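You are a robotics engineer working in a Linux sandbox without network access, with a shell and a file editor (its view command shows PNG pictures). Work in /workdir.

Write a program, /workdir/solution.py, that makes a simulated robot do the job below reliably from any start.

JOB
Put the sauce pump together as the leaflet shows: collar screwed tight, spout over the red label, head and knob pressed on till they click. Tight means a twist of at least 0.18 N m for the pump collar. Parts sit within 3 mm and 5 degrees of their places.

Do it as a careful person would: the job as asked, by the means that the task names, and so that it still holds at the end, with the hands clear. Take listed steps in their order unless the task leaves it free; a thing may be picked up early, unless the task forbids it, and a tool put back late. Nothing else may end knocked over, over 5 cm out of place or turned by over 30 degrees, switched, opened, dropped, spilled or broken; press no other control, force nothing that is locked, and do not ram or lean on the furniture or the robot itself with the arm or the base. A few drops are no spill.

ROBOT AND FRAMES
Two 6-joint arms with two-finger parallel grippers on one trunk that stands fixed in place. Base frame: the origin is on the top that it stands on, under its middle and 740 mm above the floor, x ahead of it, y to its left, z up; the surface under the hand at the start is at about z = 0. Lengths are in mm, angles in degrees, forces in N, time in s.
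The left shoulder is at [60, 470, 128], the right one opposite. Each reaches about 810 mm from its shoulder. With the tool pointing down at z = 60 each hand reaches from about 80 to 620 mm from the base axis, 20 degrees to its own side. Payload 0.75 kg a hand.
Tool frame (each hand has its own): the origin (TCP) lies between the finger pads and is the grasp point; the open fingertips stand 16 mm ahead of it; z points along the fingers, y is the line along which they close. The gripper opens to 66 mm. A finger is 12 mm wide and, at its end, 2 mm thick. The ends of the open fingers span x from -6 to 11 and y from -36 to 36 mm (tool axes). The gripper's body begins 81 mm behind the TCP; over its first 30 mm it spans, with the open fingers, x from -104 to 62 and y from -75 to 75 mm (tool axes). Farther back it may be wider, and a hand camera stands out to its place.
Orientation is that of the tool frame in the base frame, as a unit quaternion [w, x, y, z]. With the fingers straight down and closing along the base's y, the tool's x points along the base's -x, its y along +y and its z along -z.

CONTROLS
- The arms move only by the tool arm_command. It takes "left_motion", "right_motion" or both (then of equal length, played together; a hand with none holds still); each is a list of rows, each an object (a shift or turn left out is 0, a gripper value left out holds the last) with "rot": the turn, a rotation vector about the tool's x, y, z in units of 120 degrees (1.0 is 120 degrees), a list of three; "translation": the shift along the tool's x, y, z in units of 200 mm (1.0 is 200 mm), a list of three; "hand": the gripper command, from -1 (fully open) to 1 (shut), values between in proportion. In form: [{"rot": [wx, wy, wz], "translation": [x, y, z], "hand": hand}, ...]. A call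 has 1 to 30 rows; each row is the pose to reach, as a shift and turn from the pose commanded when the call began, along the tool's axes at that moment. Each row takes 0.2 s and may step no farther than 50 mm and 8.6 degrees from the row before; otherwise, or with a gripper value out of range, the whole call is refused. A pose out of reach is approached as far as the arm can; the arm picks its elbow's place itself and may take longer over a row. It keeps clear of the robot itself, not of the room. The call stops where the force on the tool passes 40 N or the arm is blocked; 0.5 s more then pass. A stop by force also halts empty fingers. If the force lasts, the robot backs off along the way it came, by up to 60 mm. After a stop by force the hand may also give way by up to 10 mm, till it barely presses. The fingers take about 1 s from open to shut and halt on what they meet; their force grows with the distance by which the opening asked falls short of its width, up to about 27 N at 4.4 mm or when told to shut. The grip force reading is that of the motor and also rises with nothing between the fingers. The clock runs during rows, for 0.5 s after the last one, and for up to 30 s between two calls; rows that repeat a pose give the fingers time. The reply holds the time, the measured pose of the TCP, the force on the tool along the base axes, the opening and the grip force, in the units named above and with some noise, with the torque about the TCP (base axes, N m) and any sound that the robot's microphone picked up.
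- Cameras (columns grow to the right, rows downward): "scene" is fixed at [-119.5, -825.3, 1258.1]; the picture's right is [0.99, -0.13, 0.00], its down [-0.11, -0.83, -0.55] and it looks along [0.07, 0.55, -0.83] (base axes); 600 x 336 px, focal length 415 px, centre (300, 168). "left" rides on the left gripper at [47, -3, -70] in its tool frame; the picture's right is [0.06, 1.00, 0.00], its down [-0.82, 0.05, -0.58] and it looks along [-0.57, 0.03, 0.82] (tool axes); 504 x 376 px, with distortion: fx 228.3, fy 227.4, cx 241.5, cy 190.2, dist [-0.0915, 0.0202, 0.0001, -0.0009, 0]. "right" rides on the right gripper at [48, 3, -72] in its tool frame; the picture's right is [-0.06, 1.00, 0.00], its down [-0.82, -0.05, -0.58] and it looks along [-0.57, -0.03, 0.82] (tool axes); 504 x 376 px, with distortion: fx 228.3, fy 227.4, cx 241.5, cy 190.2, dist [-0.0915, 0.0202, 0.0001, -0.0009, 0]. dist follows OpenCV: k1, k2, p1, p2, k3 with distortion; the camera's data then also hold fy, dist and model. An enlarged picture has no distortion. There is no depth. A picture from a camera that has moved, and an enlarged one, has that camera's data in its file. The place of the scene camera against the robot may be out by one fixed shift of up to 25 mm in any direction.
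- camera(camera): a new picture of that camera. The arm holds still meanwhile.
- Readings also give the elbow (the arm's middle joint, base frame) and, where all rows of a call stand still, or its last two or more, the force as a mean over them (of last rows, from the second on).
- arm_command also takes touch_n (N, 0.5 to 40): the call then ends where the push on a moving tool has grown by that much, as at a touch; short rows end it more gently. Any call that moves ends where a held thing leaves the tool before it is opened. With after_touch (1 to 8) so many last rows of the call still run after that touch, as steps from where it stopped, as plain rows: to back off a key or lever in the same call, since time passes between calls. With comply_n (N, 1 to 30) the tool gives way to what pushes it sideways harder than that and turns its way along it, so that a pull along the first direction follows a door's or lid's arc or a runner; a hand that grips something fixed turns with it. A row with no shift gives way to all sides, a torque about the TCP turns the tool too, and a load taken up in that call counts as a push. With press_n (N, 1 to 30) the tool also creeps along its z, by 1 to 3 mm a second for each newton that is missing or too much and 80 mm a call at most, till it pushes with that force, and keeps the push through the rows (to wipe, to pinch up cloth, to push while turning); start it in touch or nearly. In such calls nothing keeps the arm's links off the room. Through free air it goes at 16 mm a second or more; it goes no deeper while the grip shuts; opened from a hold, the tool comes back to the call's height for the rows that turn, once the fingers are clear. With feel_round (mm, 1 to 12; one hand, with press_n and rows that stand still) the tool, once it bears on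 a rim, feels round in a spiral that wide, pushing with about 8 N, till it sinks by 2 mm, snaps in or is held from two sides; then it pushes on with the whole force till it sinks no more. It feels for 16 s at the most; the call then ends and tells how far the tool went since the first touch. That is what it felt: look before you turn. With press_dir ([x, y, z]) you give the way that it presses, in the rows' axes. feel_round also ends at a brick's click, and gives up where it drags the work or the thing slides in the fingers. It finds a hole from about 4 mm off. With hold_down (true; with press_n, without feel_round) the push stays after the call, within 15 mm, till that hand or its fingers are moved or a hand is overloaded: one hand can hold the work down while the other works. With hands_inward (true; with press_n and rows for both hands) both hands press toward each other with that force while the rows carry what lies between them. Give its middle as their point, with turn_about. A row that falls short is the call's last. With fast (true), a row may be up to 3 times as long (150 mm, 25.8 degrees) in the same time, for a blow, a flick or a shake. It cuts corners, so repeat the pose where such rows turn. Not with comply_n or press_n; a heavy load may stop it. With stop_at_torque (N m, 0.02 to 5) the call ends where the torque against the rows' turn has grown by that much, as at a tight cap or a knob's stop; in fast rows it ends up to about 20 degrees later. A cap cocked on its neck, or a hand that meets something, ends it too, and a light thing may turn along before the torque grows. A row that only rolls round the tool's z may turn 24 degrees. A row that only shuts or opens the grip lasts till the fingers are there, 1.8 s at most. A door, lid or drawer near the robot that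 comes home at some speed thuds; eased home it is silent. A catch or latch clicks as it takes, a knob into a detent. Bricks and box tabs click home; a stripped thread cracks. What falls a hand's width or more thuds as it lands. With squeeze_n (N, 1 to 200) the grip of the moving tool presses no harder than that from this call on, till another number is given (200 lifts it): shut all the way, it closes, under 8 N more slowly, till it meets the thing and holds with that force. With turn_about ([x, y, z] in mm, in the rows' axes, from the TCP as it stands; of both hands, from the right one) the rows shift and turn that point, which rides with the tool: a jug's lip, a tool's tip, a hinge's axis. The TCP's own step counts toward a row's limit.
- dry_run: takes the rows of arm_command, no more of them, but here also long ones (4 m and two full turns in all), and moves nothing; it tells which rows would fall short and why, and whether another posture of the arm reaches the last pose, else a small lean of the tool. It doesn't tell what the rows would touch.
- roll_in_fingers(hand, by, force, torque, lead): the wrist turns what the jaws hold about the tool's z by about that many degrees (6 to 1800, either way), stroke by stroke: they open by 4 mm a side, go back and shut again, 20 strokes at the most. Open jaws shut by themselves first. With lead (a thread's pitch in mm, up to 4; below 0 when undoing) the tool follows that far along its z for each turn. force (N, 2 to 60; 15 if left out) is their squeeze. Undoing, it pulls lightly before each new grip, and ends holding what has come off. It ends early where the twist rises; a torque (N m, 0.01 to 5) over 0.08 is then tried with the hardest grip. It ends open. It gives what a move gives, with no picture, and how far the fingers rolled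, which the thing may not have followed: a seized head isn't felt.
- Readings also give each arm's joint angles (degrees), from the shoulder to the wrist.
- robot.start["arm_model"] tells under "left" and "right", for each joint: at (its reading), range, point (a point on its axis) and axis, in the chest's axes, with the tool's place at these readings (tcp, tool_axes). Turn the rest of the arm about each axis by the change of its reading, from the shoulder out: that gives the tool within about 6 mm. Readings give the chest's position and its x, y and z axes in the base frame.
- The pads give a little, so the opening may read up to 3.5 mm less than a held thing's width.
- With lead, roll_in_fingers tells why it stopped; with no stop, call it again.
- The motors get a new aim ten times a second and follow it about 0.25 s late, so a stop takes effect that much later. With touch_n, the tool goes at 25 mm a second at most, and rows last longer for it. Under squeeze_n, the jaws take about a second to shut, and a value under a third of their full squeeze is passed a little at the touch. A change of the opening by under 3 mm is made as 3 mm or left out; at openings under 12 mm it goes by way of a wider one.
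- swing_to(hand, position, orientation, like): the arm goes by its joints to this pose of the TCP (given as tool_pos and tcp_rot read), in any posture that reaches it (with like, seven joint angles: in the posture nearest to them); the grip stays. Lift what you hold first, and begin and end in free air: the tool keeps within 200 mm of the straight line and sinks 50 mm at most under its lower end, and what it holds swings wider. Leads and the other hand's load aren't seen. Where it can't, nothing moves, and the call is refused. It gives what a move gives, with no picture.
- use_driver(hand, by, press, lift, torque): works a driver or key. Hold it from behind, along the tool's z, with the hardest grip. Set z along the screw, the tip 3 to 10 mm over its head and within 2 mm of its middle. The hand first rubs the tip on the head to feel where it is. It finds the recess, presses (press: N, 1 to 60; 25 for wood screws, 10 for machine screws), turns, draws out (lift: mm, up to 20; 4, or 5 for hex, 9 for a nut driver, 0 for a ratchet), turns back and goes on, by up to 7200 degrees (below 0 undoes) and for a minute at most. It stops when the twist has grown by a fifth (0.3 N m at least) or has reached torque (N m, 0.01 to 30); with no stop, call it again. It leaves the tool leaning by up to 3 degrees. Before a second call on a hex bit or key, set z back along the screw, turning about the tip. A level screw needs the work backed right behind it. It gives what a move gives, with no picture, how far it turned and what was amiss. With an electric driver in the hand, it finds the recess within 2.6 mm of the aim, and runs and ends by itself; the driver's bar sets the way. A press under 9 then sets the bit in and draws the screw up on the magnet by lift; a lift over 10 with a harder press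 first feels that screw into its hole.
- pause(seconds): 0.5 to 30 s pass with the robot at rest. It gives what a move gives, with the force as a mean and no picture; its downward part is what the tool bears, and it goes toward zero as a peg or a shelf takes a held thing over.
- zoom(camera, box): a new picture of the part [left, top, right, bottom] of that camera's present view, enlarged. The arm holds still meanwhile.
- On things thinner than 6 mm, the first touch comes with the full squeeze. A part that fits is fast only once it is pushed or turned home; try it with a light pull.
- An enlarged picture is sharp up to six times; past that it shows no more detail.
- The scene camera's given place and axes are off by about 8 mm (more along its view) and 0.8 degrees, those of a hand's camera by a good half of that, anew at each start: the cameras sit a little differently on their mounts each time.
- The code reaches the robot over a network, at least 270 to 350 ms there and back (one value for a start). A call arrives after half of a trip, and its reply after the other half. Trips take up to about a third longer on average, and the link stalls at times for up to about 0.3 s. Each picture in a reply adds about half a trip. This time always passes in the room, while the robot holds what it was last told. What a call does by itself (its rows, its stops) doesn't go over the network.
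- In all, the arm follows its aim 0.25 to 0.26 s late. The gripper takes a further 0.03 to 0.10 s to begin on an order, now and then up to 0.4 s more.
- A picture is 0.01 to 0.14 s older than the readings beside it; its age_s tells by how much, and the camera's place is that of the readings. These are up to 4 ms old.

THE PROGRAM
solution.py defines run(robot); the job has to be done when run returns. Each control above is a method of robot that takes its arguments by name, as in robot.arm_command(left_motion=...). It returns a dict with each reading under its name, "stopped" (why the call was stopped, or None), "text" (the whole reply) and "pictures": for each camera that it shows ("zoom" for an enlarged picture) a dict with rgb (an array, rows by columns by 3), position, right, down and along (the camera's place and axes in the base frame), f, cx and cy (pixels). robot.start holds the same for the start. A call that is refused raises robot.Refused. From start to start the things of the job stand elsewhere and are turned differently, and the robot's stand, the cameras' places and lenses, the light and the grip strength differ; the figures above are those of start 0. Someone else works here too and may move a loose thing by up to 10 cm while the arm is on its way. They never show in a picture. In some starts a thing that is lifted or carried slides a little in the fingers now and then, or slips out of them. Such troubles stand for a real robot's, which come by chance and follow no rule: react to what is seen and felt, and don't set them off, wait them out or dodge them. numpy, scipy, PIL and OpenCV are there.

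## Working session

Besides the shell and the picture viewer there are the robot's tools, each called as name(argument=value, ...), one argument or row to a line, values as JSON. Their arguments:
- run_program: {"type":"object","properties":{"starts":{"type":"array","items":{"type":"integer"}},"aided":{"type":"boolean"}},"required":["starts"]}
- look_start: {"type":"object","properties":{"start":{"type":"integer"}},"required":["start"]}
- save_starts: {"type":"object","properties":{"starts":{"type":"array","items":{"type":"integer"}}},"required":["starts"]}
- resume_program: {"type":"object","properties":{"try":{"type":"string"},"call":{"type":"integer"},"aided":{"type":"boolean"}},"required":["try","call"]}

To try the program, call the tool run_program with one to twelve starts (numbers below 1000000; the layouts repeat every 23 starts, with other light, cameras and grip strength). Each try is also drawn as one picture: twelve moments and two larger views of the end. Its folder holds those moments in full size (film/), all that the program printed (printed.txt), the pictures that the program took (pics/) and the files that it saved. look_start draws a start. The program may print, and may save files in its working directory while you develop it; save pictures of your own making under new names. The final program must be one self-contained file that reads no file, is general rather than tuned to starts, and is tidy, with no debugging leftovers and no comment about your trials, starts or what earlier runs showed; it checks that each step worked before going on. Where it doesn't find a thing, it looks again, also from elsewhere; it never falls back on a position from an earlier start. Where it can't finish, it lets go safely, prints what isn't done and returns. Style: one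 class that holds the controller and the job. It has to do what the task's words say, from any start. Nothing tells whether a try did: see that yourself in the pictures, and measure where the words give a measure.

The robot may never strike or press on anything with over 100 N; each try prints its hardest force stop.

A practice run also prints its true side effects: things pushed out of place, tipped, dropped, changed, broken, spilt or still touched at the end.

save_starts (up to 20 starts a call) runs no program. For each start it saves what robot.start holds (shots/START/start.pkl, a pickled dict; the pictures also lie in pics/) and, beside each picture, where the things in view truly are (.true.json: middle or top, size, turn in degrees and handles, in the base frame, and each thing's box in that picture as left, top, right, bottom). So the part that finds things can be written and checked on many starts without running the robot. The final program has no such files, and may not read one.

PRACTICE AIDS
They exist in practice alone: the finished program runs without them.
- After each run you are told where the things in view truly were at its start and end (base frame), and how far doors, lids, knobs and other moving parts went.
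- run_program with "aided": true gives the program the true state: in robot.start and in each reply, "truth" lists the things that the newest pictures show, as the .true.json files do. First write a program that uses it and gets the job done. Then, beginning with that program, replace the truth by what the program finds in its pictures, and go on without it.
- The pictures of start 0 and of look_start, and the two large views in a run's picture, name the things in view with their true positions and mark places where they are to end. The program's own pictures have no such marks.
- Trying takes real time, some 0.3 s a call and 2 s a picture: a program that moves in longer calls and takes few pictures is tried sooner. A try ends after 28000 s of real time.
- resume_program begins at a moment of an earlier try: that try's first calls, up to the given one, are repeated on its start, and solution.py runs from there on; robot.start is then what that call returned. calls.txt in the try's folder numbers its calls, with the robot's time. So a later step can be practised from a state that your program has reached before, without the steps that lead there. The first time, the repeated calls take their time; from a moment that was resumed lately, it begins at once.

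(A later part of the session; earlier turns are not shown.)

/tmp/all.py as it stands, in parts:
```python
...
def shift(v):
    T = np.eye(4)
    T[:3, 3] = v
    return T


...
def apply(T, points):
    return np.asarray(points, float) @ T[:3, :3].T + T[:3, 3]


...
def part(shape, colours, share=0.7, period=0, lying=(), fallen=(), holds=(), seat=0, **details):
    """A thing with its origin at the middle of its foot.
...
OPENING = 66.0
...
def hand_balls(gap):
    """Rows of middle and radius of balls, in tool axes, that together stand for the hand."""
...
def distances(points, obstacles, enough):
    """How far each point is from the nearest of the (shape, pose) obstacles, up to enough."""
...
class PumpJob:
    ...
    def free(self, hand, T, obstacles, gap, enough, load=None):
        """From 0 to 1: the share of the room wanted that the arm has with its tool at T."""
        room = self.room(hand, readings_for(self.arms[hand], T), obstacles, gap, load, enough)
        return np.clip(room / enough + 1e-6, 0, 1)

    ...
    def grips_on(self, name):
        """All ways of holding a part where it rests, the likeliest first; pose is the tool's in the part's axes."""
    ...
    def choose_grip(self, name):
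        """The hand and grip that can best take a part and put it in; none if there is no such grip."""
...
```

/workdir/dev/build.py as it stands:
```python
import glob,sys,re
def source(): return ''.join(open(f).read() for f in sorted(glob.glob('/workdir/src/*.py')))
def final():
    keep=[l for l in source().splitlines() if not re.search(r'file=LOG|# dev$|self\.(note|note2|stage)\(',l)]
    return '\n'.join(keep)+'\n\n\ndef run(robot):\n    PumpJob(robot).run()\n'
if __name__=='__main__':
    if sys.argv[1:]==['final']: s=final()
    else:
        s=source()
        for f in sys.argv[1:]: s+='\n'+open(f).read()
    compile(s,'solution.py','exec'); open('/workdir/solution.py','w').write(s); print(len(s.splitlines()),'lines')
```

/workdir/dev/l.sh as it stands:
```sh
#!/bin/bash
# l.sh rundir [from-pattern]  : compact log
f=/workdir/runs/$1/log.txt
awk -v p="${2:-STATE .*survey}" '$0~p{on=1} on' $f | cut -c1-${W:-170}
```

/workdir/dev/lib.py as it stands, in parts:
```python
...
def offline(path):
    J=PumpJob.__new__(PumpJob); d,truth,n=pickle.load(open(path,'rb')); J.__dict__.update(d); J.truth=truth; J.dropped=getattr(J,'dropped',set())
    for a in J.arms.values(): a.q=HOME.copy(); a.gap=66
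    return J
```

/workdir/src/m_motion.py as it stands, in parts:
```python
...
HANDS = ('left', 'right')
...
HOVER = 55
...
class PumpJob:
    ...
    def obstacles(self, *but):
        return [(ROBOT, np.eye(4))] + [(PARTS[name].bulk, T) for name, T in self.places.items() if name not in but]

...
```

```bash
cd /workdir; W=200 dev/l.sh 041_start127 | sed -n 1,130p
```

```text
STATE 137_survey call 137
off [ 2.98 -1.1   0.  ] yaw -0.9252443148498912
  ERR board [284.0, 186.0, 27.0] 0 [ 2.4 -1.3  0. ] 0
  ERR lid [-132.0, -192.0, 23.0] 0 [-3.8  3.5 -0.1] 0
  ERR cylinder [364.0, 10.0, 17.0] 88 [-0.2 -0.8  0.8] 88
  ERR ball [360.0, 158.0, 16.0] 33 [ 1.1 -2.  -0.5] 0
  ERR spring [375.0, 318.0, 31.0] 0 [ 3.9 -2.2  0. ] 0
  ERR piston [63.0, 108.0, 43.0] 0 [0.7 2.1 0. ] 0
  ERR collar [117.0, -321.0, 13.0] 0 [-4.1  0.8  0. ] 0
  ERR ring [239.0, 144.0, 15.0] 0 [ 1.1 -0.8  0. ] 0
  ERR head [346.0, 190.0, 28.0] 0 [ 2.4 -1.8 -0.3] 0
  ERR knob [272.0, -155.0, 9.0] 0 [-1.8 -0.9  0. ] 0
grip lid right (0, 21, 0) 64 0.94 
  fit 142 lid right 0.72/0.72 240 moved [-0.4  0.5  0.9 -0.1 -0.   0. ] tilt 0.2 vs truth [-1.2  2.9  0.8] 0
  fit 144 lid right 0.72/0.72 284 moved [ 0.9 -1.1 -0.2 -0.2 -0.3  0.2] tilt 0.3 vs truth [-0.3  1.8  0.6] 0
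  steer right 2 [3.2, 0.4]
  steer right 1.5 [1.3]
at grip [-0.82  0.95  0.53  0.1   0.17 -0.27]
gap 43.7 44 33.1
  fit 150 lid right 0.69/0.69 315 moved [-0.5 -0.1 -0.1  0.1  0.3 -0.2] tilt 0.8 vs truth [-0.7  3.1  0.9] 1
  fit 153 lid right 0.67/0.67 314 moved [-0. -0.  0.  0. -0. -0.] tilt 0.8 vs truth [ 2.  -1.1  1.1] 1
  fit 154 crock right 0.76/0.00 50 moved [ 0.7 -0.6 -0.1 -0.  -0.   0. ] tilt 0.0 vs truth [ 3.7 -1.7 -0.1] 0
  fit 158 lid right 0.65/0.65 314 moved [ 0.  0.  0. -0. -0. -0.] tilt 0.4 vs truth [ 2.7 -1.9  1.1] 0
  steer right 0.9 [2.1, 1.3, 1.0, 1.2, 1.5, 0.7]
  fit 165 lid right 0.67/0.67 314 moved [ 0.  0. -0. -0. -0. -0.] tilt 0.2 vs truth [ 3.1 -1.3  1.6] 0
  steer right 1.2 [0.8]
  st h5 167 lag [-0.   0.2  0.5  0.1  0.   0.2] F [-1.1, -3.6, -4.2] M [0.07, 0.0, -0.04] gap 43.7  []
  st h-1 169 lag [-0.2  0.2  2.8  0.4 -0.1 -0.1] F [-0.1, 0.7, -0.8] M [-0.1, 0.11, 0.01] gap 43.7  []
  st h-4 170 lag [-0.2  0.6  5.   0.4 -0.1  0.2] F [-2.0, -4.9, -2.4] M [0.19, 0.04, 0.02] gap 43.7  []
  fit 171 lid right 0.67/0.67 314 moved [-0.1 -0.1  0.1 -0.5  0.1 -0.1] tilt 0.2 vs truth [ 3.4 -1.1  0.6] 0
  fit 179 crock right 0.80/0.80 78 moved [-1.3  0.1  0.  -0.1  0.   0.2] tilt 0.1 vs truth [ 2.3 -1.6  0. ] 0
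  fit 180 lid right 0.74/0.74 448 moved [ 0.4 -0.2  0.8 -0.1  0.1 -0.3] tilt 0.2 vs truth [ 2.8 -1.7  0.3] 0
inspect lid [ 0.4 -0.2  0.8] 0.2
cpu 143 mem 450
STATE 180_lid call 180
  TRUE lid ([185.0, 7.0, 127.0], [112.0, 141.0], 45.0, 0)
  TRUE crock ([185.0, 7.0, 60.0], [0.0, 120.0], 45.0, 0)
grip cylinder right (45, 127, 0) 59 0.65 
  fit 185 cylinder right 0.84/0.84 113 moved [-0.2 -0.6 -0.   0.   0.  -0. ] tilt 88.3 vs truth [ 2.6 -2.5  0.7] 88
  fit 187 cylinder right 0.82/0.82 117 moved [ 0.4 -0.6  0.   0.   0.   0. ] tilt 88.4 vs truth [ 3.1 -3.2  0.7] 88
  steer right 2 [5.1, 1.4]
  steer right 1.5 [2.4, 2.7, 0.6]
at grip [-0.07  0.37 -1.22 -0.15  0.24 -0.29]
gap 36.7 39 32.8
  fit 195 cylinder right 0.74/0.74 98 moved [ 0.7  0.9  0.3 -0.2  0.3 -1. ] tilt 88.5 vs truth [ 2.9 -2.8  0.5] 88
  fit 200 cylinder right 0.73/0.73 98 moved [ 0.1  0.1  0.1  0.2 -0.2  0. ] tilt 0.5 vs truth [2.6 1.  1.1] 0
  fit 201 lid right 0.67/0.67 115 moved [ 1.9  0.5  0.3  0.  -0.1 -0.4] tilt 0.1 vs truth [ 4.3 -1.  -0.2] 0
  fit 205 cylinder right 0.76/0.76 98 moved [-0.1  0.   0.   0.2  0.1 -0. ] tilt 0.4 vs truth [ 3.1 -0.1  0.7] 1
  steer right 0.9 [1.4, 1.4, 0.7]
  fit 209 cylinder right 0.76/0.76 99 moved [-0.  -0.2  0.  -0.1  0.  -0. ] tilt 0.1 vs truth [ 4.1 -0.3  0.6] 0
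  steer right 1.2 [1.0]
  st h115 211 lag [ 1.2  0.7  0.2  0.1 -0.1 -0.3] F [2.8, 5.1, 2.4] M [-0.16, 0.06, -0.01] gap 36.7  []
  st h109 212 lag [-0.6 -0.1 -0.2 -0.2  0.2 -0. ] F [-1.0, -0.4, -1.2] M [0.07, -0.02, -0.04] gap 36.7  []
  st h103 213 lag [-0.1 -0.3  0.4 -0.2  0.   0.1] F [-0.3, -1.4, -3.7] M [0.17, -0.1, 0.0] gap 36.7  []
  st h97 214 lag [-0.5 -0.4 -0.1 -0.2  0.   0.1] F [0.0, -2.2, -2.1] M [0.19, 0.01, 0.0] gap 36.7  []
  st h91 215 lag [-0.2 -0.2  1.1 -0.  -0.1 -0.2] F [1.4, 0.7, -0.9] M [0.08, 0.03, 0.07] gap 36.7  []
  st h76 216 lag [-0.5 -0.1 -0.5 -0.2  0.   0.1] F [0.7, 0.6, -1.0] M [-0.06, 0.07, 0.02] gap 36.7  []
  st h61 217 lag [-0.7  0.1  0.1 -0.   0.1 -0. ] F [-0.1, -3.2, -1.3] M [0.1, 0.06, 0.0] gap 36.7  []
  st h46 218 lag [-0.3 -0.4 -0.2 -0.1  0.1 -0.3] F [0.8, 0.2, -1.8] M [0.06, 0.05, 0.07] gap 36.7  []
  st h31 219 lag [-0.8  0.2  1.1  0.2 -0.   0.1] F [0.1, 0.5, -0.6] M [0.02, 0.04, 0.02] gap 36.7  []
  st h16 220 lag [-0.2 -0.2  1.1 -0.2 -0.1 -0.2] F [1.0, -0.5, -0.7] M [0.1, 0.02, 0.07] gap 36.7  []
  st h10 221 lag [-0.5  0.4  0.8 -0.1 -0.1  0.2] F [0.5, 1.6, -0.1] M [-0.04, 0.01, 0.02] gap 36.7  []
  st h5 222 lag [-0.1  0.3  0.8 -0.  -0.3 -0.1] F [-0.2, 0.6, -0.5] M [0.05, 0.01, 0.02] gap 36.7  []
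  fit 223 cylinder right 0.74/0.74 71 moved [ 0.9 -0.8 -4.1 -0.1 -1.   0.4] tilt 1.3 vs truth [ 4.5 -0.5  0.6] 1
  fit 231 lid right 0.73/0.73 279 moved [-0.8 -0.5  0.6  0.   0.1  0.5] tilt 0.1 vs truth [ 3.5 -1.5  0.1] 0
  fit 232 cylinder right 0.90/0.90 124 moved [ 0.1  0.  -2.  -0.   0.   0. ] tilt 0.1 vs truth [ 3.6 -0.4 -0.3] 0
inspect cylinder [ 0.  -0.  -0.3] 0.1
cpu 147 mem 450
STATE 232_cylinder call 232
  TRUE cylinder ([185.0, 6.0, 87.0], [23.0, 151.0], 30.0, 0)
  TRUE crock ([185.0, 7.0, 60.0], [0.0, 120.0], 45.0, 0)
TROUBLE no hand can take the ball where it lies 
cpu 154 mem 450
STATE 232_trouble call 232
  fit 237 board scene 0.74/0.74 469 moved [-0.1  0.3 -0.  -0.  -0.1 -0. ] tilt 0.1 vs truth [ 5.2 -2.1 -0. ] 0
  fit 238 mat scene 0.91/0.91 272 moved [-0.8 -0.4  0.2  0.1 -0.1 -0. ] tilt 0.1
  fit 239 lid scene 0.67/0.67 376 moved [-0.1 -0.1  0.1  0.   0.2 -0. ] tilt 0.2 vs truth [ 3.4 -1.5 -0.4] 0
  fit 258 ball scene 0.26/0.17 40 moved [0.3 1.7 0.1 0.  0.  0. ] tilt 0.0 vs truth [ 61.6 271.1  -8.4] 33
  fit 259 ball scene 0.62/0.62 43 moved [-0.6  2.4  0.1  0.   0.   0. ] tilt 0.0 vs truth [ 4.6 -3.5 -0.4] 33
TROUBLE no hand can take the ball where it lies 
cpu 164 mem 450
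STATE 259_trouble call 259
  fit 262 board scene 0.74/0.74 469 moved [-0.1  0.3 -0.  -0.  -0.1 -0. ] tilt 0.1 vs truth [ 5.2 -2.1 -0. ] 0
  fit 263 mat scene 0.90/0.90 272 moved [-0.8 -0.4  0.2  0.1 -0.1 -0. ] tilt 0.1
  fit 264 lid scene 0.67/0.67 376 moved [-0.1 -0.1  0.1  0.   0.2 -0. ] tilt 0.2 vs truth [ 3.4 -1.5 -0.4] 0
  fit 283 ball scene 0.23/0.15 40 moved [-0.3  1.3  0.1  0.   0.   0. ] tilt 0.0 vs truth [ 61.1 270.3  -8.4] 33
  fit 284 ball scene 0.62/0.62 43 moved [-0.6  2.3  0.1  0.   0.   0. ] tilt 0.0 vs truth [ 4.6 -3.4 -0.4] 33
  fit 289 ball left 0.70/0.70 120 moved [-0.3  1.   0.2  0.   0.   0. ] tilt 0.0 vs truth [ 4.2 -2.4 -0.3] 33
TROUBLE no hand can take the ball where it lies 
cpu 174 mem 450
STATE 289_trouble call 289
  fit 294 board scene 0.74/0.74 469 moved [-0.1  0.3 -0.  -0.  -0.1 -0.1] tilt 0.1 vs truth [ 5.2 -2.1 -0. ] 0
  fit 295 mat scene 0.91/0.91 272 moved [-0.8 -0.4  0.2  0.1 -0.1 -0. ] tilt 0.1
  fit 296 lid scene 0.67/0.67 376 moved [-0.1 -0.1  0.1  0.   0.2 -0. ] tilt 0.2 vs truth [ 3.4 -1.5 -0.4] 0
  fit 315 ball scene 0.27/0.19 40 moved [-0.1  0.4  0.   0.   0.   0. ] tilt 0.0 vs truth [ 61.3 270.   -8.5] 33
  fit 316 ball scene 0.69/0.69 40 moved [-0.5  2.4  0.1  0.   0.   0. ] tilt 0.0 vs truth [ 4.7 -3.3 -0.4] 33
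  fit 321 ball left 0.66/0.66 120 moved [-0.4  0.9  0.4  0.   0.   0. ] tilt 0.0 vs truth [ 4.2 -2.4 -0.1] 33
TROUBLE no hand can take the ball where it lies 
cpu 184 mem 450
STATE 321_trouble call 321
  fit 326 board scene 0.74/0.74 469 moved [-0.1  0.3 -0.  -0.  -0.1 -0.1] tilt 0.1 vs truth [ 5.2 -2.1 -0. ] 0
  fit 327 mat scene 0.91/0.91 272 moved [-0.8 -0.4  0.2  0.1 -0.1 -0. ] tilt 0.1
  fit 328 lid scene 0.67/0.67 376 moved [-0.1 -0.1  0.1  0.   0.2 -0. ] tilt 0.2 vs truth [ 3.4 -1.5 -0.4] 0
  fit 347 ball scene 0.22/0.15 40 moved [-0.2  0.6  0.   0.   0.   0. ] tilt 0.0 vs truth [ 61.2 270.3  -8.5] 33
  fit 348 ball scene 0.62/0.62 43 moved [-0.6  2.4  0.1  0.   0.   0. ] tilt 0.0 vs truth [ 4.6 -3.5 -0.4] 33
  fit 353 ball left 0.57/0.57 120 moved [-1.   0.5  0.4  0.   0.   0. ] tilt 0.0 vs truth [ 3.5 -2.9 -0.1] 33
  fit 355 ball left 0.57/0.57 128 moved [0.1 0.5 0.5 0.  0.  0. ] tilt 0.0 vs truth [ 3.4 -3.  -0. ] 33
grip ball left (15, 11.5, 3.5) 35 0.22 
  fit 360 ball left 0.69/0.69 112 moved [0.6 0.4 0.1 0.  0.  0. ] tilt 0.0 vs truth [ 4.2 -2.7 -0.4] 33
  fit 362 ball left 0.66/0.66 144 moved [ 0.  -0.   0.3  0.   0.   0. ] tilt 0.0 vs truth [ 4.2 -2.6 -0.2] 33
  steer left 2 [1.2]
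  steer left 1.5 [0.7]
at grip [-0.44 -0.58  0.    0.3   0.16 -0.21]
gap 13.3 15 32.6
  fit 367 ball left 0.36/0.36 139 moved [ 0.1  0.2  0.3 -0.  -0.   0. ] tilt 0.7 vs truth [ 4.9 -1.6  0.6] 34
  fit 370 ball left 0.42/0.42 139 moved [ 0.  -0.1 -0.3  0.  -0.   0. ] tilt 0.5 vs truth [ 3.6 -1.4 -0.1] 34
  fit 371 cylinder left 0.76/0.76 98 moved [-0.5  0.1 -0.  -0.   0.   0. ] tilt 0.0 vs truth [ 3.  -0.4 -0. ] 0
  fit 374 ball left 0.39/0.39 139 moved [-0.   0.1 -0.   0.  -0.  -0. ] tilt 0.2 vs truth [ 2.6 -1.3 -0.4] 33
  steer left 0.9 [1.6, 1.1, 0.7]
  fit 378 ball left 0.36/0.36 140 moved [ 0.1  0.1  0.1 -0.   0.  -0. ] tilt 0.2 vs truth [ 3.  -0.7 -0.7] 33
  steer left 1.2 [1.1]
  st h120 380 lag [-0.5  0.6 -0.   0.1  0.1 -0.1] F [-0.4, 3.5, -1.6] M [-0.06, 0.04, 0.02] gap 13.3  []
  fit 381 ball left 0.38/0.38 139 moved [-0.2  0.2  0.2  0.   0.   0. ] tilt 0.2 vs truth [ 2.3 -0.5 -0.3] 33
  fit 391 cylinder right 0.97/0.97 144 moved [ 0.2  0.3 -0.   0.   0.   0. ] tilt 0.0 vs truth [ 3.2 -1.  -0. ] 0
  fit 392 ball right 0.37/0.14 96 moved [ 0.1 -0.1  1.   0.   0.  -0. ] tilt 0.0 vs truth [ 3.3 -1.2  1. ] 17
cpu 195 mem 450
STATE 392_ball call 392
  TRUE ball ([185.0, 7.0, 42.0], [31.0, 52.0], 81.0, 17)
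  TRUE crock ([185.0, 7.0, 60.0], [0.0, 120.0], 45.0, 0)
grip spring left (0, 54, 0) 44 0.95 
```

```bash
cd /workdir; cat dev/lib.py | head -80; cat tmp/bench.py; ls runs/041_start127 | head -50; ls runs/041_start127/fits | sed -n 1,200p | tr '\n' ' '
```

```text
import glob,pickle,sys; sys.path.insert(0,"/workdir/dev")
import build; _s=build.source().replace("open('log.txt', 'w', buffering=1)",'sys.stdout'); open('/tmp/all.py','w').write(_s); exec(compile(_s,'/tmp/all.py','exec'))
sys.path.insert(0,'/workdir'); from tools_mont import mont
np.set_printoptions(precision=2,suppress=True,linewidth=160)
def picpose(p):
    T=np.eye(4); R=np.array([p['right'],p['down'],p['along']]).T; u,_,v=np.linalg.svd(R); T[:3,:3]=u@v; T[:3,3]=p['position']; return T
def viewof(p): return make_view(p,picpose(p))
def draw(view,items,k=1,dots=False):
    im=cv2.resize(view.rgb[...,::-1].copy(),None,fx=k,fy=k,interpolation=cv2.INTER_CUBIC)
    for shape,T,col in items:
        e=edges_seen(view,shape,T,pitch=5)
        for p,a in zip(e.pixels,e.along):
            p=(p+0.5)*k-0.5
            cv2.line(im,tuple(((p-a)*16).astype(int)),tuple(((p+a)*16).astype(int)),col,1,cv2.LINE_AA,4)
    return im
def readpose(r,h):
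    q=r[h+'_tcp_rot']; T=np.eye(4); T[:3,:3]=Rotation.from_quat([*q[1:],q[0]]).as_matrix(); T[:3,3]=r[h+'_tool_pos']; return T
def truthpose(t,foot=True):
    return shift([*t['centre'][:2],t['foot_top_z'][0] if foot else t['centre'][2]])@turn(Z*t['yaw'])
def unslim(d):
    v=make_view(dict(rgb=d['rgb'],f=d['f'],cx=d['cx'],cy=d['cy']),d['pose']); v.camera=d['camera']; v.tool=d.get('tool')
    if v.tool is not None: v.screens=[(fingers(d.get('gap',66)),v.tool)]
    return v
TRUE={'crock':'sauce crock','lid':'crock lid','cylinder':'pump cylinder','ball':'valve ball','spring':'pump spring','piston':'pump piston','ring':'portion ring','collar':'pump collar','head':'spout head','knob':'pump knob','board':'blue peg board'}
def offline(path):
    J=PumpJob.__new__(PumpJob); d,truth,n=pickle.load(open(path,'rb')); J.__dict__.update(d); J.truth=truth; J.dropped=getattr(J,'dropped',set())
    for a in J.arms.values(): a.q=HOME.copy(); a.gap=66
    return J
# offline planning benchmark: python3 tmp/bench.py part1,part2 [mod rem]
import sys,time; sys.path.insert(0,'dev')
from lib import *
import re
states={}
for f in sorted(glob.glob('runs/0[2-9]*/state_*_survey.pkl')+glob.glob('runs/0[2-9]*/state_*_found.pkl')):
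    states[int(re.search(r'start(\d+)',f)[1])%23]=f
names=sys.argv[1].split(',') if sys.argv[1]!='all' else STEPS
mod,rem=(int(sys.argv[2]),int(sys.argv[3])) if len(sys.argv)>2 else (1,0)
for L,f in sorted(states.items()):
    if L%mod!=rem: continue
    J=offline(f); J.reaches=lambda *a:True; J.failures=0; out=[]; J.mounted=[]
    if not hasattr(J,'rng'): J.rng=np.random.default_rng(0)
    for name in STEPS:
        if name in names and name in J.places:
            t=time.time(); g=J.choose_grip(name)
            out.append(f'{name[:3]} '+(f'{g.hand[0]}{g.kind[:3]}{g.gap:.0f} {g.worth:.2f}' if g else 'NONE').replace(', ',',')+(f' {time.time()-t:.0f}s' if time.time()-t>8 else ''))
        J.places[name]=J.seat(name); J.mounted.append(name)
    print('L',L,'; '.join(out),flush=True)
calls.txt
film
film.png
fits
log.txt
pics
printed.txt
solution.py
state_137_survey.pkl
state_180_lid.pkl
state_232_cylinder.pkl
state_232_trouble.pkl
state_259_trouble.pkl
state_289_trouble.pkl
state_321_trouble.pkl
state_392_ball.pkl
state_399_trouble.pkl
state_473_spring.pkl
state_529_piston.pkl
state_638_collar.pkl
state_722_ring.pkl
state_800_head.pkl
state_882_knob.pkl
state_884_clear_away.pkl
0008_001_board.jpg 0008_001_board.pkl 0009_002_board.jpg 0009_002_board.pkl 0010_003_board.jpg 0010_003_board.pkl 0011_004_board.jpg 0011_004_board.pkl 0012_005_board.jpg 0012_005_board.pkl 0013_006_board.jpg 0013_006_board.pkl 0014_007_board.jpg 0014_007_board.pkl 0015_008_board.jpg 0015_008_board.pkl 0016_009_board.jpg 0016_009_board.pkl 0017_010_board.jpg 0017_010_board.pkl 0018_011_mat.jpg 0018_011_mat.pkl 0019_012_mat.jpg 0019_012_mat.pkl 0020_013_mat.jpg 0020_013_mat.pkl 0021_014_crock.jpg 0021_014_crock.pkl 0022_015_crock.jpg 0022_015_crock.pkl 0023_016_crock.jpg 0023_016_crock.pkl 0024_017_leaflet.jpg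 0024_017_leaflet.pkl 0025_018_leaflet.jpg 0025_018_leaflet.pkl 0026_019_leaflet.jpg 0026_019_leaflet.pkl 0082_020_board.jpg 0082_020_board.pkl 0083_021_mat.jpg 0083_021_mat.pkl 0084_022_crock.jpg 0084_022_crock.pkl 0104_023_knob.jpg 0104_023_knob.pkl 0105_024_ring.jpg 0105_024_ring.pkl 0106_025_collar.jpg 0106_025_collar.pkl 0107_026_lid.jpg 0107_026_lid.pkl 0108_027_cylinder.jpg 0108_027_cylinder.pkl 0109_028_head.jpg 0109_028_head.pkl 0110_029_piston.jpg 0110_029_piston.pkl 0111_030_spring.jpg 0111_030_spring.pkl 0112_031_ball.jpg 0112_031_ball.pkl 0113_032_ball.jpg 0113_032_ball.pkl 0114_033_ball.jpg 0114_033_ball.pkl 0115_034_ball.jpg 0115_034_ball.pkl 0116_035_ball.jpg 0116_035_ball.pkl 0117_036_ball.jpg 0117_036_ball.pkl 0118_037_ball.jpg 0118_037_ball.pkl 0119_038_ball.jpg 0119_038_ball.pkl 0124_039_cylinder.jpg 0124_039_cylinder.pkl 0129_040_ball.jpg 0129_040_ball.pkl 0131_041_ball.jpg 0131_041_ball.pkl 0134_042_board.jpg 0134_042_board.pkl 0135_043_mat.jpg 0135_043_mat.pkl 0136_044_crock.jpg 0136_044_crock.pkl 0142_045_lid.jpg 0142_045_lid.pkl 0144_046_lid.jpg 0144_046_lid.pkl 0150_047_lid.jpg 0150_047_lid.pkl 0153_048_lid.jpg 0153_048_lid.pkl 0154_049_crock.jpg 0154_049_crock.pkl 0158_050_lid.jpg 0158_050_lid.pkl 0165_051_lid.jpg 0165_051_lid.pkl 0171_052_lid.jpg 0171_052_lid.pkl 0179_053_crock.jpg 0179_053_crock.pkl 0180_054_lid.jpg 0180_054_lid.pkl 0185_055_cylinder.jpg 0185_055_cylinder.pkl 0187_056_cylinder.jpg 0187_056_cylinder.pkl 0195_057_cylinder.jpg 0195_057_cylinder.pkl 0200_058_cylinder.jpg 0200_058_cylinder.pkl 0201_059_lid.jpg 0201_059_lid.pkl 0205_060_cylinder.jpg 0205_060_cylinder.pkl 0209_061_cylinder.jpg 0209_061_cylinder.pkl 0223_062_cylinder.jpg 0223_062_cylinder.pkl 0231_063_lid.jpg 0231_063_lid.pkl 0232_064_cylinder.jpg 0232_064_cylinder.pkl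 0237_065_board.jpg 0237_065_board.pkl 0238_066_mat.jpg 0238_066_mat.pkl 0239_067_lid.jpg 0239_067_lid.pkl 0258_068_ball.jpg 0258_068_ball.pkl 0259_069_ball.jpg 0259_069_ball.pkl 0262_070_board.jpg 0262_070_board.pkl 0263_071_mat.jpg 0263_071_mat.pkl 0264_072_lid.jpg 0264_072_lid.pkl 0283_073_ball.jpg 0283_073_ball.pkl 0284_074_ball.jpg 0284_074_ball.pkl 0289_075_ball.jpg 0289_075_ball.pkl 0294_076_board.jpg 0294_076_board.pkl 0295_077_mat.jpg 0295_077_mat.pkl 0296_078_lid.jpg 0296_078_lid.pkl 0315_079_ball.jpg 0315_079_ball.pkl 0316_080_ball.jpg 0316_080_ball.pkl 0321_081_ball.jpg 0321_081_ball.pkl 0326_082_board.jpg 0326_082_board.pkl 0327_083_mat.jpg 0327_083_mat.pkl 0328_084_lid.jpg 0328_084_lid.pkl 0347_085_ball.jpg 0347_085_ball.pkl 0348_086_ball.jpg 0348_086_ball.pkl 0353_087_ball.jpg 0353_087_ball.pkl 0355_088_ball.jpg 0355_088_ball.pkl 0360_089_ball.jpg 0360_089_ball.pkl 0362_090_ball.jpg 0362_090_ball.pkl 0367_091_ball.jpg 0367_091_ball.pkl 0370_092_ball.jpg 0370_092_ball.pkl 0371_093_cylinder.jpg 0371_093_cylinder.pkl 0374_094_ball.jpg 0374_094_ball.pkl 0378_095_ball.jpg 0378_095_ball.pkl 0381_096_ball.jpg 0381_096_ball.pkl 0391_097_cylinder.jpg 0391_097_cylinder.pkl 0392_098_ball.jpg 0392_098_ball.pkl 0399_099_spring.jpg 0399_099_spring.pkl 0404_100_board.jpg 0404_100_board.pkl 
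```

```bash
cd /workdir; cat src/m_motion.py src/e_arm.py
```

```text
# ---------------------------------------------------------------- the controller and the job

HANDS = ('left', 'right')
TILE = 220
TILES = [np.array([x, y, 0.0]) for x in range(-220, 500, TILE) for y in range(-440, 500, TILE) if -760 < x - y < 760 and y - x < 500]
SPOTS = np.array([spot for spot in itertools.product(range(-340, 560, 20), range(-540, 560, 20), [0.0])
                  if on_table(np.array(spot))])
SCENE_ERRORS = np.r_[[15] * 3, [0.8] * 3]
LOG = open('log.txt', 'w', buffering=1)  # dev
HOME = np.array([0.0, -19, 91, 0, 109, 0])
HOVER = 55
SURE, FOUND, CERTAIN = 0.33, 0.42, 0.58
SEARCH_ORDER = ('knob', 'ring', 'collar', 'lid', 'cylinder', 'head', 'piston', 'spring', 'ball')
GLIMPSE = {'ball': 0.23, 'spring': 0.4}
PITCH = 3.0
# The twist that the wrist is to read, its own friction included; less will do the longer the fingers slip.
TIGHT = 0.53
ON_BOARD = ('ball', 'ring', 'head')
INSIDE = ('ball', 'spring')
CLICKING = ('head', 'knob')
SINKING = ('cylinder', 'spring', 'piston')
LEANS = (0, 15, -15, 30, -30, 45, -45, 60, -60, 75, -75, 90, -90)


class Trouble(Exception):
    """A step has not worked; lost names a thing whose place is no longer known."""

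    def __init__(self, what, lost=None):
        super().__init__(what)
        self.lost = lost


def other(hand):
    return HANDS[hand == 'left']


def folded(q):
    return np.r_[q[0], HOME[1:5], q[5]]


def headroom(T, gap, spots):
    """From 0.2 to 1: how high a hand that comes straight to T stays over these spots of the table."""
    balls = np.vstack([moved_balls(T @ shift(-back * Z), hand_balls(gap)) for back in (0, HOVER)])
    over = (cdist(balls[:, :2], spots[:, :2]) < balls[:, 3:] + 14).any(1)
    return np.clip(np.min(balls[over, 2] - balls[over, 3], initial=60) / 60, 0.2, 1)


def camera_pose(picture):
    T = shift(picture['position'])
    axes = np.array([picture['right'], picture['down'], picture['along']]).T
    T[:3, :3] = Rotation.from_matrix(axes).as_matrix()
    return T


def read_pose(reply, hand):
    T = shift(reply[hand + '_tool_pos'])
    T[:3, :3] = Rotation.from_quat(np.roll(reply[hand + '_tcp_rot'], -1)).as_matrix()
    return T


class PumpJob:
    note = note2 = stage = lambda *args: None  # dev
    def __init__(self, robot):
        self.robot = robot
        start = robot.start
        self.lenses = {name: start['pictures'][name] for name in (*HANDS, 'scene')}
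        self.scene_error = np.zeros(6)
        self.arms = {}
        for hand in HANDS:
            model = start['arm_model'][hand]
            self.arms[hand] = SimpleNamespace(
                side=np.sign(model['axis'][0][2]), errors=np.zeros(len(ARM_ERRORS)), aim=None,
                shoulder=np.round(np.add(model['point'][1], start['chest position'])),
                mount=inv(read_pose(start, hand)) @ camera_pose(self.lenses[hand]), held=None, hold=None)
        self.places = {}
        self.mounted = []
        self.last_seen, self.clutter = {}, SPOTS[:0]
        self.clicked, self.dropped = set(), set()
        self.step, self.trouble, self.failures = None, None, 0
        self.rng = np.random.default_rng(0)
        self.take_in(start)

    # ------------------------------------------------------------ moving

    def take_in(self, reply):
        self.reply = reply
        if re.search('heard:.*(snap|click)', reply.get('text', '')):
            self.clicked.add(self.step)
        for hand, arm in self.arms.items():
            arm.q = joints_for(arm, read_pose(reply, hand))
            arm.gap = reply[hand + '_finger_gap']
        return reply

    def whim(self):
        """A factor that varies the choice among options the more, the more often the step has failed."""
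        return np.exp(self.rng.normal() * 0.12 * min(self.failures, 4))

    def tool(self, hand):
        arm = self.arms[hand]
        return true_pose(arm, arm.q, arm.errors)

    def command(self, hand, rows, **options):
        return self.take_in(self.robot.arm_command(**{hand + '_motion': rows}, **options))

    def aim_for(self, hand, q, lead):
        """The pose to command so that the soft, rubbing joints stand at q."""
        arm = self.arms[hand]
        return link_poses(arm, q - GIVE * joint_loads(arm, q) + lead)[-1]

    def play(self, hand, aims, touching=False, **options):
        """Commands these poses, one a row. Tells whether nothing stopped the arm.

        Rows count from the pose last commanded, which in free air is best told from where the arm is."""
        arm = self.arms[hand]
        if not touching or arm.aim is None:
            arm.aim = self.aim_for(hand, arm.q, 0)
        aims = [T for A, B in zip([arm.aim, *aims], aims) for T in stages(A, B, 48, 8.3)]
        for first in range(0, len(aims), 30):
            steps = inv(arm.aim) @ aims[first:first + 30]
            rows = [{'translation': (s[:3, 3] / 200).tolist(), 'rot': (rotvec_of(s) / 120).tolist()} for s in steps]
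            arm.aim = arm.aim @ steps[-1]
            if self.command(hand, rows, **options)['stopped']:
                print('stopped', self.reply['stopped'], file=LOG)
                arm.aim = None
                return False
            if 'out of reach' in self.reply['text']: print('  SHORT', re.search('.*out of reach.*', self.reply['text']).group(0)[:250], file=LOG)
        return True

    def follow(self, hand, path, **options):
        """Moves along a path of joint angles; each joint's aim leads it by its friction till the end."""
        arm = self.arms[hand]
        lead, last, aims = np.zeros(6), arm.q, []
        for q in path:
            moving = np.abs(q - last) > 0.03
            lead = np.where(moving, np.sign(q - last) * friction_at(arm, q), lead)
            last = np.where(moving, q, last)
            aims.append(self.aim_for(hand, q, lead))
        return self.play(hand, aims + aims[-1:] * 2 + [self.aim_for(hand, path[-1], 0)], **options)

    def joint_path(self, hand, a, b, pace=38):
        """Joint angles from a to b, so close that each is a row's step from the last."""
        arm = self.arms[hand]
        tools = [link_poses(arm, a + (b - a) * share)[-1] for share in np.linspace(0, 1, 9)]
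        steps = np.array([gap_between(*pair) for pair in zip(tools, tools[1:])])
        count = int(8 * max(norm(steps[:, :3], axis=1).max() / pace, norm(steps[:, 3:], axis=1).max() / 6.5)) + 1
        return [a + (b - a) * (k + 1) / count for k in range(count)]

    def glide(self, hand, T, pace=10, **options):
        """Moves the tool straight to T, by pace mm a row."""
        path = stages(self.tool(hand), T, pace, min(pace / 2, 6.5))
        return self.follow(hand, [readings_for(self.arms[hand], P) for P in path], **options)

    def settle(self, hand, T, **options):
        """Shakes the friction out of the joints, so that the tool comes to rest at T."""
        arm = self.arms[hand]
        q = readings_for(arm, T)
        band = friction_at(arm, q) * [1, 1, -1, 1, 1, 1]
        swings = np.repeat(np.linspace(1.5, 0.5, 10) * (-1) ** np.arange(10), 2)
        return self.play(hand, [self.aim_for(hand, q, band * s) for s in (*swings, 0)], **options)

    def set_gap(self, hand, gap, **options):
        self.command(hand, [{'hand': 1 - 2 * min(gap, OPENING) / OPENING}], **options)

    def poses(self):
        """Where all the known things are, whether they stand or are held."""
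        return {**self.places, **{arm.held: self.tool(hand) @ arm.hold for hand, arm in self.arms.items() if arm.held}}

    def obstacles(self, *but):
        return [(ROBOT, np.eye(4))] + [(PARTS[name].bulk, T) for name, T in self.places.items() if name not in but]

    def room(self, hand, q, obstacles, gap=None, load=None, enough=30, beside=HOME):
        """The clearance of an arm at joint angles q, with a load of points in its tool's axes.

        beside are the joint angles of the other arm."""
        arm, second = self.arms[hand], self.arms[other(hand)]
        T = true_pose(arm, q, arm.errors)
        balls = moved_balls(T, hand_balls(arm.gap if gap is None else gap))
        if load is not None:
            balls = np.vstack([balls, np.c_[apply(T, load), np.zeros(len(load))]])
        own = arm_balls(arm, q)
        others = np.vstack([arm_balls(second, beside),
                            moved_balls(link_poses(second, beside)[-1], hand_balls(OPENING))])
        whole = np.vstack([balls, own])
        return min(clearance(whole, obstacles, enough), apart(whole, others), apart(balls, own[-2:]))

    def load(self, hand):
        arm = self.arms[hand]
        return apply(arm.hold, PARTS[arm.held].hull) if arm.held else None

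    @staticmethod
    def detours(start, goal):
        """Lists of postures to pass on the way between two, the plain ones first."""
        raised = [np.maximum(q - [0, 22, 0, 0, 0, 0], LOWEST) for q in (start, goal)]
        yield from ([], raised[:1], raised[1:], raised, [raised[0], folded(start), folded(goal), raised[1]])
        rng = np.random.default_rng(0)
        for k in range(600):
            size = np.array([1, 1.5, 1.5, 1, 1.5, 0]) * (8 + k / 25)
            yield [np.clip(start + (goal - start) * share + rng.normal(size=6) * size - [0, 10, 0, 0, 0, 0], LOWEST, HIGHEST)
                   for share in np.sort(rng.uniform(size=1 + k % 2))]

    def allowed(self, hand, path):
        """Whether the robot's own guard lets an arm go along this path of joint angles."""
        arm = self.arms[hand]
        rows, last = [], np.zeros(3)
        for q in path[::-(len(path) // 30 + 1)][::-1]:
            step = inv(self.aim_for(hand, arm.q, 0)) @ self.aim_for(hand, q, 0)
            short = rotvec_of(step)
            last = min(short, short - 360 * unit(short), key=lambda way: norm(way - last))
            rows.append({'translation': (step[:3, 3] / 200).tolist(), 'rot': (last / 120).tolist()})
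        try:
            text = self.robot.dry_run(**{hand + '_motion': rows})['text']
            if 'short' in text: print('  dry', text[:200], file=LOG)
            return "robot's body" not in text
        except self.robot.Refused:
            print('  dry refused', file=LOG)
            return True

    def way_through(self, hand, stops):
        stops = [self.arms[hand].q, *stops]
        return [q for a, b in zip(stops, stops[1:]) for q in self.joint_path(hand, a, b)]

    def reaches(self, hand, *poses):
        """Whether the robot's own guard lets the tool come from above to these poses, with some room to spare."""
        arm = self.arms[hand]
        self.rest(other(hand))
        inward = shift(8 * unit((arm.shoulder - poses[-1][:3, 3]) * [1, 1, 0]) - 5 * Z)
        goals = [readings_for(arm, T) for T in (*poses, inward @ poses[-1])]
        return self.allowed(hand, self.way_through(hand, [folded(arm.q), folded(goals[0]), *goals]))

    def travel(self, hand, goal):
        """Takes an arm through free air to these joint angles."""
        start = self.arms[hand].q
        room = functools.partial(self.room, hand, obstacles=self.obstacles(), load=self.load(hand), enough=45,
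                                 beside=self.arms[other(hand)].q)
        first, last = room(start), room(goal)
        best, most, refusals = None, -12, 0
        for vias in self.detours(start, goal):
            path = self.way_through(hand, [*vias, goal])
            spare = np.inf
            for k in np.random.default_rng(0).permutation(len(path)):
                spare = min(spare, room(path[k]) - min(34, first + 4 * k, last + 4 * (len(path) - 1 - k)) + 0.01)
                if spare < most:
                    break
            if spare > most and self.allowed(hand, path):
                best, most = path, spare
            refusals += spare > most
            if most >= -2 or refusals > 30:
                break
        if not best:
            raise Trouble(f'the {hand} arm has no free way')
        if not self.follow(hand, best):
            raise Trouble(f'the {hand} arm was stopped on its way')

    def rest(self, hand):
        if np.abs(self.arms[hand].q - HOME).max() > 5:
            self.travel(hand, HOME)

    def go(self, hand, T):
        self.rest(other(hand))
        self.travel(hand, readings_for(self.arms[hand], T))

    def slide(self, hand, T, pace=10, **options):
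        if not self.glide(hand, T, pace, **options):
            raise Trouble(f'the {hand} hand was stopped')

    def steer(self, hand, T, within=0.9):
        """Brings the tool to rest at T, as nearly as some tries allow."""
        seq = []  # dev
        for attempt in range(14):
            miss = norm(gap_between(self.tool(hand), T)[:3] * [1, 1, 0.4])
            seq.append(round(float(miss), 1))  # dev
            if miss < within * max(1, attempt / 6):
                break
            if attempt > 1 and miss > 6 or not self.settle(hand, T):
                print('  steer', hand, within, seq, file=LOG)
                raise Trouble(f'the {hand} hand does not get to its place')
        print('  steer', hand, within, seq, file=LOG)

    def swivel(self, hand, axis, T, angle, pace=6.5, **options):
        """Takes the tool by an angle, pace degrees a row, round the upright through a point, so that it ends at T."""
        count = int(abs(angle) / (pace + 0.1)) + 1
        path = [nudged(T, np.r_[0, 0, 0, 0, 0, angle * ((k + 1) / count - 1)], axis) for k in range(count)]
        return self.follow(hand, [readings_for(self.arms[hand], P) for P in path], **options)

    def back_off(self, hand, gap):
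        self.set_gap(hand, gap)
        self.slide(hand, self.tool(hand) @ shift(-40 * Z))

# ---------------------------------------------------------------- the arm

UPPER_ARM, FOREARM, WRIST = np.array([59.55, 0, 300]), 300.0, 200.0
LOWEST = np.array([-172, -100, 8, -172, 12, -172])
HIGHEST = np.array([172, 67, 170, 172, 122, 172])
FINGERS_DOWN = np.diag([-1.0, 1, -1, 1])
OPENING = 66.0
PAD = np.array([3.5, 0, 9])
# How far each joint's aim must lead it: by friction, by friction per N m and by give per N m.
FRICTION = np.array([0.30, 0.26, 0.26, 0.10, 0.12, 0.27])
LOAD_FRICTION = np.array([0, 0.062, 0.062, 0.05, 0.05, 0])
GIVE = np.array([0, 0.2, 0.18, 0.7, 0.7, 0.7])
# The likely size of the arm's errors: joint zeros, bending per N m, its foot and its tool.
ARM_ERRORS = np.r_[2, 1, 1, 4, 3, 3, 0, 0.08, 0.1, 0.5, 0.5, 0, [1.5] * 3, [0.2] * 3, [2] * 3, [1] * 3]


def small_pose(step):
    return shift(step[:3]) @ turn(step[3:])


def link_poses(arm, q):
    """The poses of waist, upper arm, forearm, its roll, wrist and tool at joint angles q."""
    links = [(arm.shoulder, Z * arm.side), (0 * Z, Y), (UPPER_ARM, Y),
             (Z * FOREARM, Z * arm.side), (0 * Z, Y), (Z * WRIST, Z * arm.side)]
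    return list(itertools.accumulate((small_pose(np.r_[offset, axis * angle])
                                      for (offset, axis), angle in zip(links, q)), np.matmul))


def joints_for(arm, T):
    """The joint angles, elbow up, that put the tool at T. An arm too short ends up stretched."""
    wrist = apply(T, -Z * WRIST) - arm.shoulder
    upper, crank = norm(UPPER_ARM), np.degrees(np.arctan2(UPPER_ARM[0], UPPER_ARM[2]))
    bend = np.arccos(np.clip((wrist @ wrist - upper ** 2 - FOREARM ** 2) / (2 * upper * FOREARM), -1, 1))
    rise = np.arctan2(norm(wrist[:2]), wrist[2]) - np.arctan2(FOREARM * np.sin(bend),
                                                              upper + FOREARM * np.cos(bend))
    waist, rise, bend = heading(wrist), np.degrees(rise), np.degrees(bend)
    M = inv(turn(Z * waist) @ turn(Y * (rise + bend))) @ T
    roll, pitch, spin = heading(M[:2, 2]), angle_between(Z, M[:3, 2]), heading([-M[2, 0], M[2, 1]])
    return np.array([arm.side * waist, rise - crank, bend + crank, arm.side * roll, pitch, arm.side * spin])


def joint_loads(arm, q):
    """The torque of the arm's weight on each joint, in N m."""
    links = link_poses(arm, q)
    weights = [(1, 7.8, apply(links[1], UPPER_ARM / 2)), (2, 6.9, apply(links[2], Z * FOREARM / 2)),
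               (5, 6.9, apply(links[5], [-15, 0, -110]))]
    axes = [links[k][:3, 1] if k in (1, 2, 4) else links[k][:3, 2] * arm.side for k in range(6)]
    moments = [sum(weight * (middle - links[k][:3, 3]) for link, weight, middle in weights if link >= k)
               for k in range(6)]
    return np.array([m[0] * a[1] - m[1] * a[0] for m, a in zip(moments, axes)]) / 1000


def friction_at(arm, q):
    return FRICTION + LOAD_FRICTION * np.abs(joint_loads(arm, q))


def true_pose(arm, q, errors):
    """Where the tool truly is when the joints read q."""
    tool = link_poses(arm, q + errors[:6] + errors[6:12] * joint_loads(arm, q))[-1]
    return nudged(tool, errors[12:18], arm.shoulder) @ small_pose(errors[18:])


def readings_for(arm, T):
    """What the joints read when the tool is truly at T."""
    flange = nudged(T @ inv(small_pose(arm.errors[18:])), -arm.errors[12:18], arm.shoulder)
    q = joints_for(arm, flange) - arm.errors[:6]
    return q - arm.errors[6:12] * joint_loads(arm, q)


def joint_margin(q):
    """The degrees left to the nearest end of a joint's useful range; a straight elbow counts."""
    return min((q - LOWEST).min(), (HIGHEST - q).min(), q[2] - 24)


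def tool_pose(point, facing, lean=0, roll=0):
    """The tool at a point, its fingers leaning from straight down toward the heading it faces."""
    return shift(point) @ turn(Z * facing) @ turn(-Y * lean) @ FINGERS_DOWN @ turn(Z * roll)


@functools.lru_cache(maxsize=None)
def grip_pose(azimuth, lean, height, shallow):
    """The tool's pose, in a part's axes, with its pads on the part's axis at a height."""
    return tool_pose(Z * height, azimuth, lean) @ shift(-PAD - Z * shallow)


def finger_corners(side, gap):
    tip = itertools.product((-1.3, 8.7), (0, 1.9), [16])
    root = itertools.product((-23.5, 20.3), (6.2, 30.3), [-45])
    return np.array([(x, side * (y + gap / 2), z) for x, y, z in (*tip, *root)])


def fingers(gap):
    return [block(finger_corners(side, gap)) for side in (-1, 1)]


@functools.lru_cache
def hand_balls(gap):
    """Rows of middle and radius of balls, in tool axes, that together stand for the hand."""
    balls = [(52, 0, -76, 17), (-78, 0, -112, 31), (-45, 0, -120, 20)]
    balls += [(0, 0, z, 38) for z in (-130, -165, -200)]
    balls += [(x, y, -98, 17) for x in (-9, 9) for y in range(-60, 61, 20)]
    for side in (-1, 1):
        tip, root = np.split(finger_corners(side, gap), 2)
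        for share in np.linspace(0, 0.85, 14):
            ring = tip + share * (root - tip)
            balls += [(*p, 0) for p in np.linspace(ring[:2], ring[2:], 3 + int(3 * share)).reshape(-1, 3)]
        balls += [(x, side * (gap / 2 + 16), z, 13) for x in (-12, 12) for z in (-48, -70)]
    return np.array(balls, float)


def arm_balls(arm, q):
    links = link_poses(arm, q)
    fore = [(*apply(links[2], Z * FOREARM * share), 34) for share in np.linspace(0, 0.88, 7)]
    upper = [(*apply(links[1], UPPER_ARM * share), 34) for share in (0.5, 0.75)]
    return np.array(fore + upper)


def moved_balls(T, balls):
    return np.c_[apply(T, balls[:, :3]), balls[:, 3]]


def apart(balls, others):
    return (cdist(balls[:, :3], others[:, :3]) - balls[:, 3:] - others[:, 3]).min()


def distances(points, obstacles, enough):
    """How far each point is from the nearest of the (shape, pose) obstacles, up to enough."""
    least = np.array(np.broadcast_to(enough, len(points)), float)
    for shape, T in obstacles:
        local = apply(inv(T), points)
        for piece in shape:
            near = norm(local - piece.middle, axis=1) - piece.radius < least
            if near.any():
                least[near] = np.minimum(least[near], distance_to(piece, local[near]))
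    return least


def clearance(balls, obstacles, enough):
    """The least distance from the balls to the table top and the obstacles, up to enough."""
    points, radii = balls[:, :3], balls[:, 3]
    return (distances(points, obstacles, np.minimum(points[:, 2], enough + radii)) - radii).min()
```

View /workdir/runs/041_start127/fits/0355_088_ball.jpg

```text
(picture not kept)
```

```bash
cd /workdir; cat > tmp/b1.py <<'E'
import sys,time; sys.path.insert(0,'dev')
from lib import *
for st in ('232_trouble','259_trouble','289_trouble','321_trouble'):
    J=offline(f'runs/041_start127/state_{st}.pkl'); J.reaches=lambda *a:True; J.failures=0
    print(st, 'ball in board', apply(inv(J.places['board']),J.places['ball'][:3,3]), 'head', apply(inv(J.places['board']),J.places['head'][:3,3]), 'spout', apply(inv(J.places['board'])@J.places['head'],[0,-65,16]))
    import collections
    why=collections.Counter()
    for g in J.grips_on('ball'):
        T=g.part@g.pose
        for hand in HANDS:
            if T[2, 2] > -0.3 or apply(T, hand_balls(g.gap)[:, :3])[:, 2].min() < 0.5: why['low']+=1; continue
            hover = T @ shift(-HOVER * Z)
            ease = J.ease(hand, [T, hover, shift(HOVER * Z) @ T])
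            if ease<=0: why['reach']+=1; continue
            if J.free(hand, T, J.obstacles(), g.gap, 0.5) < 1: why['room']+=1; continue
            d=[distances(apply(T, hand_balls(shut)[:, :3]), obstacles, 2).min() for shut, obstacles in ((g.width - 2, J.obstacles('ball')), (g.width + 5, J.obstacles()))]
            if min(d)<1.5: why['shut%d'%np.argmin(d)]+=1; continue
            a=J.free(hand, shift(9 * Z) @ T, J.obstacles('ball'), g.gap, 9); b=J.free(hand, hover, J.obstacles(), OPENING, 10)
            why['ok' if a*b>0.01 else 'up']+=1
    print(why)
    g=J.choose_grip('ball'); print(g and (g.kind,g.worth))
E
python3 tmp/b1.py
```

```text
232_trouble ball in board [ 36.07 -71.44   8.  ] head [48.08 -8.26  8.02] spout [ 48.67 -73.23  24.13]
Counter({'reach': 944, 'room': 731, 'shut0': 41, 'shut1': 12})
None
259_trouble ball in board [ 36.18 -72.02   8.  ] head [48.08 -8.26  8.02] spout [ 48.67 -73.23  24.13]
Counter({'reach': 944, 'room': 717, 'shut0': 56, 'shut1': 11})
None
289_trouble ball in board [ 36.79 -71.04   8.  ] head [48.08 -8.26  8.02] spout [ 48.67 -73.23  24.13]
Counter({'reach': 948, 'room': 720, 'shut0': 43, 'shut1': 17})
None
321_trouble ball in board [ 36.87 -70.87   8.  ] head [48.08 -8.26  8.02] spout [ 48.67 -73.23  24.13]
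Counter({'reach': 948, 'room': 722, 'shut0': 40, 'shut1': 18})
None
```

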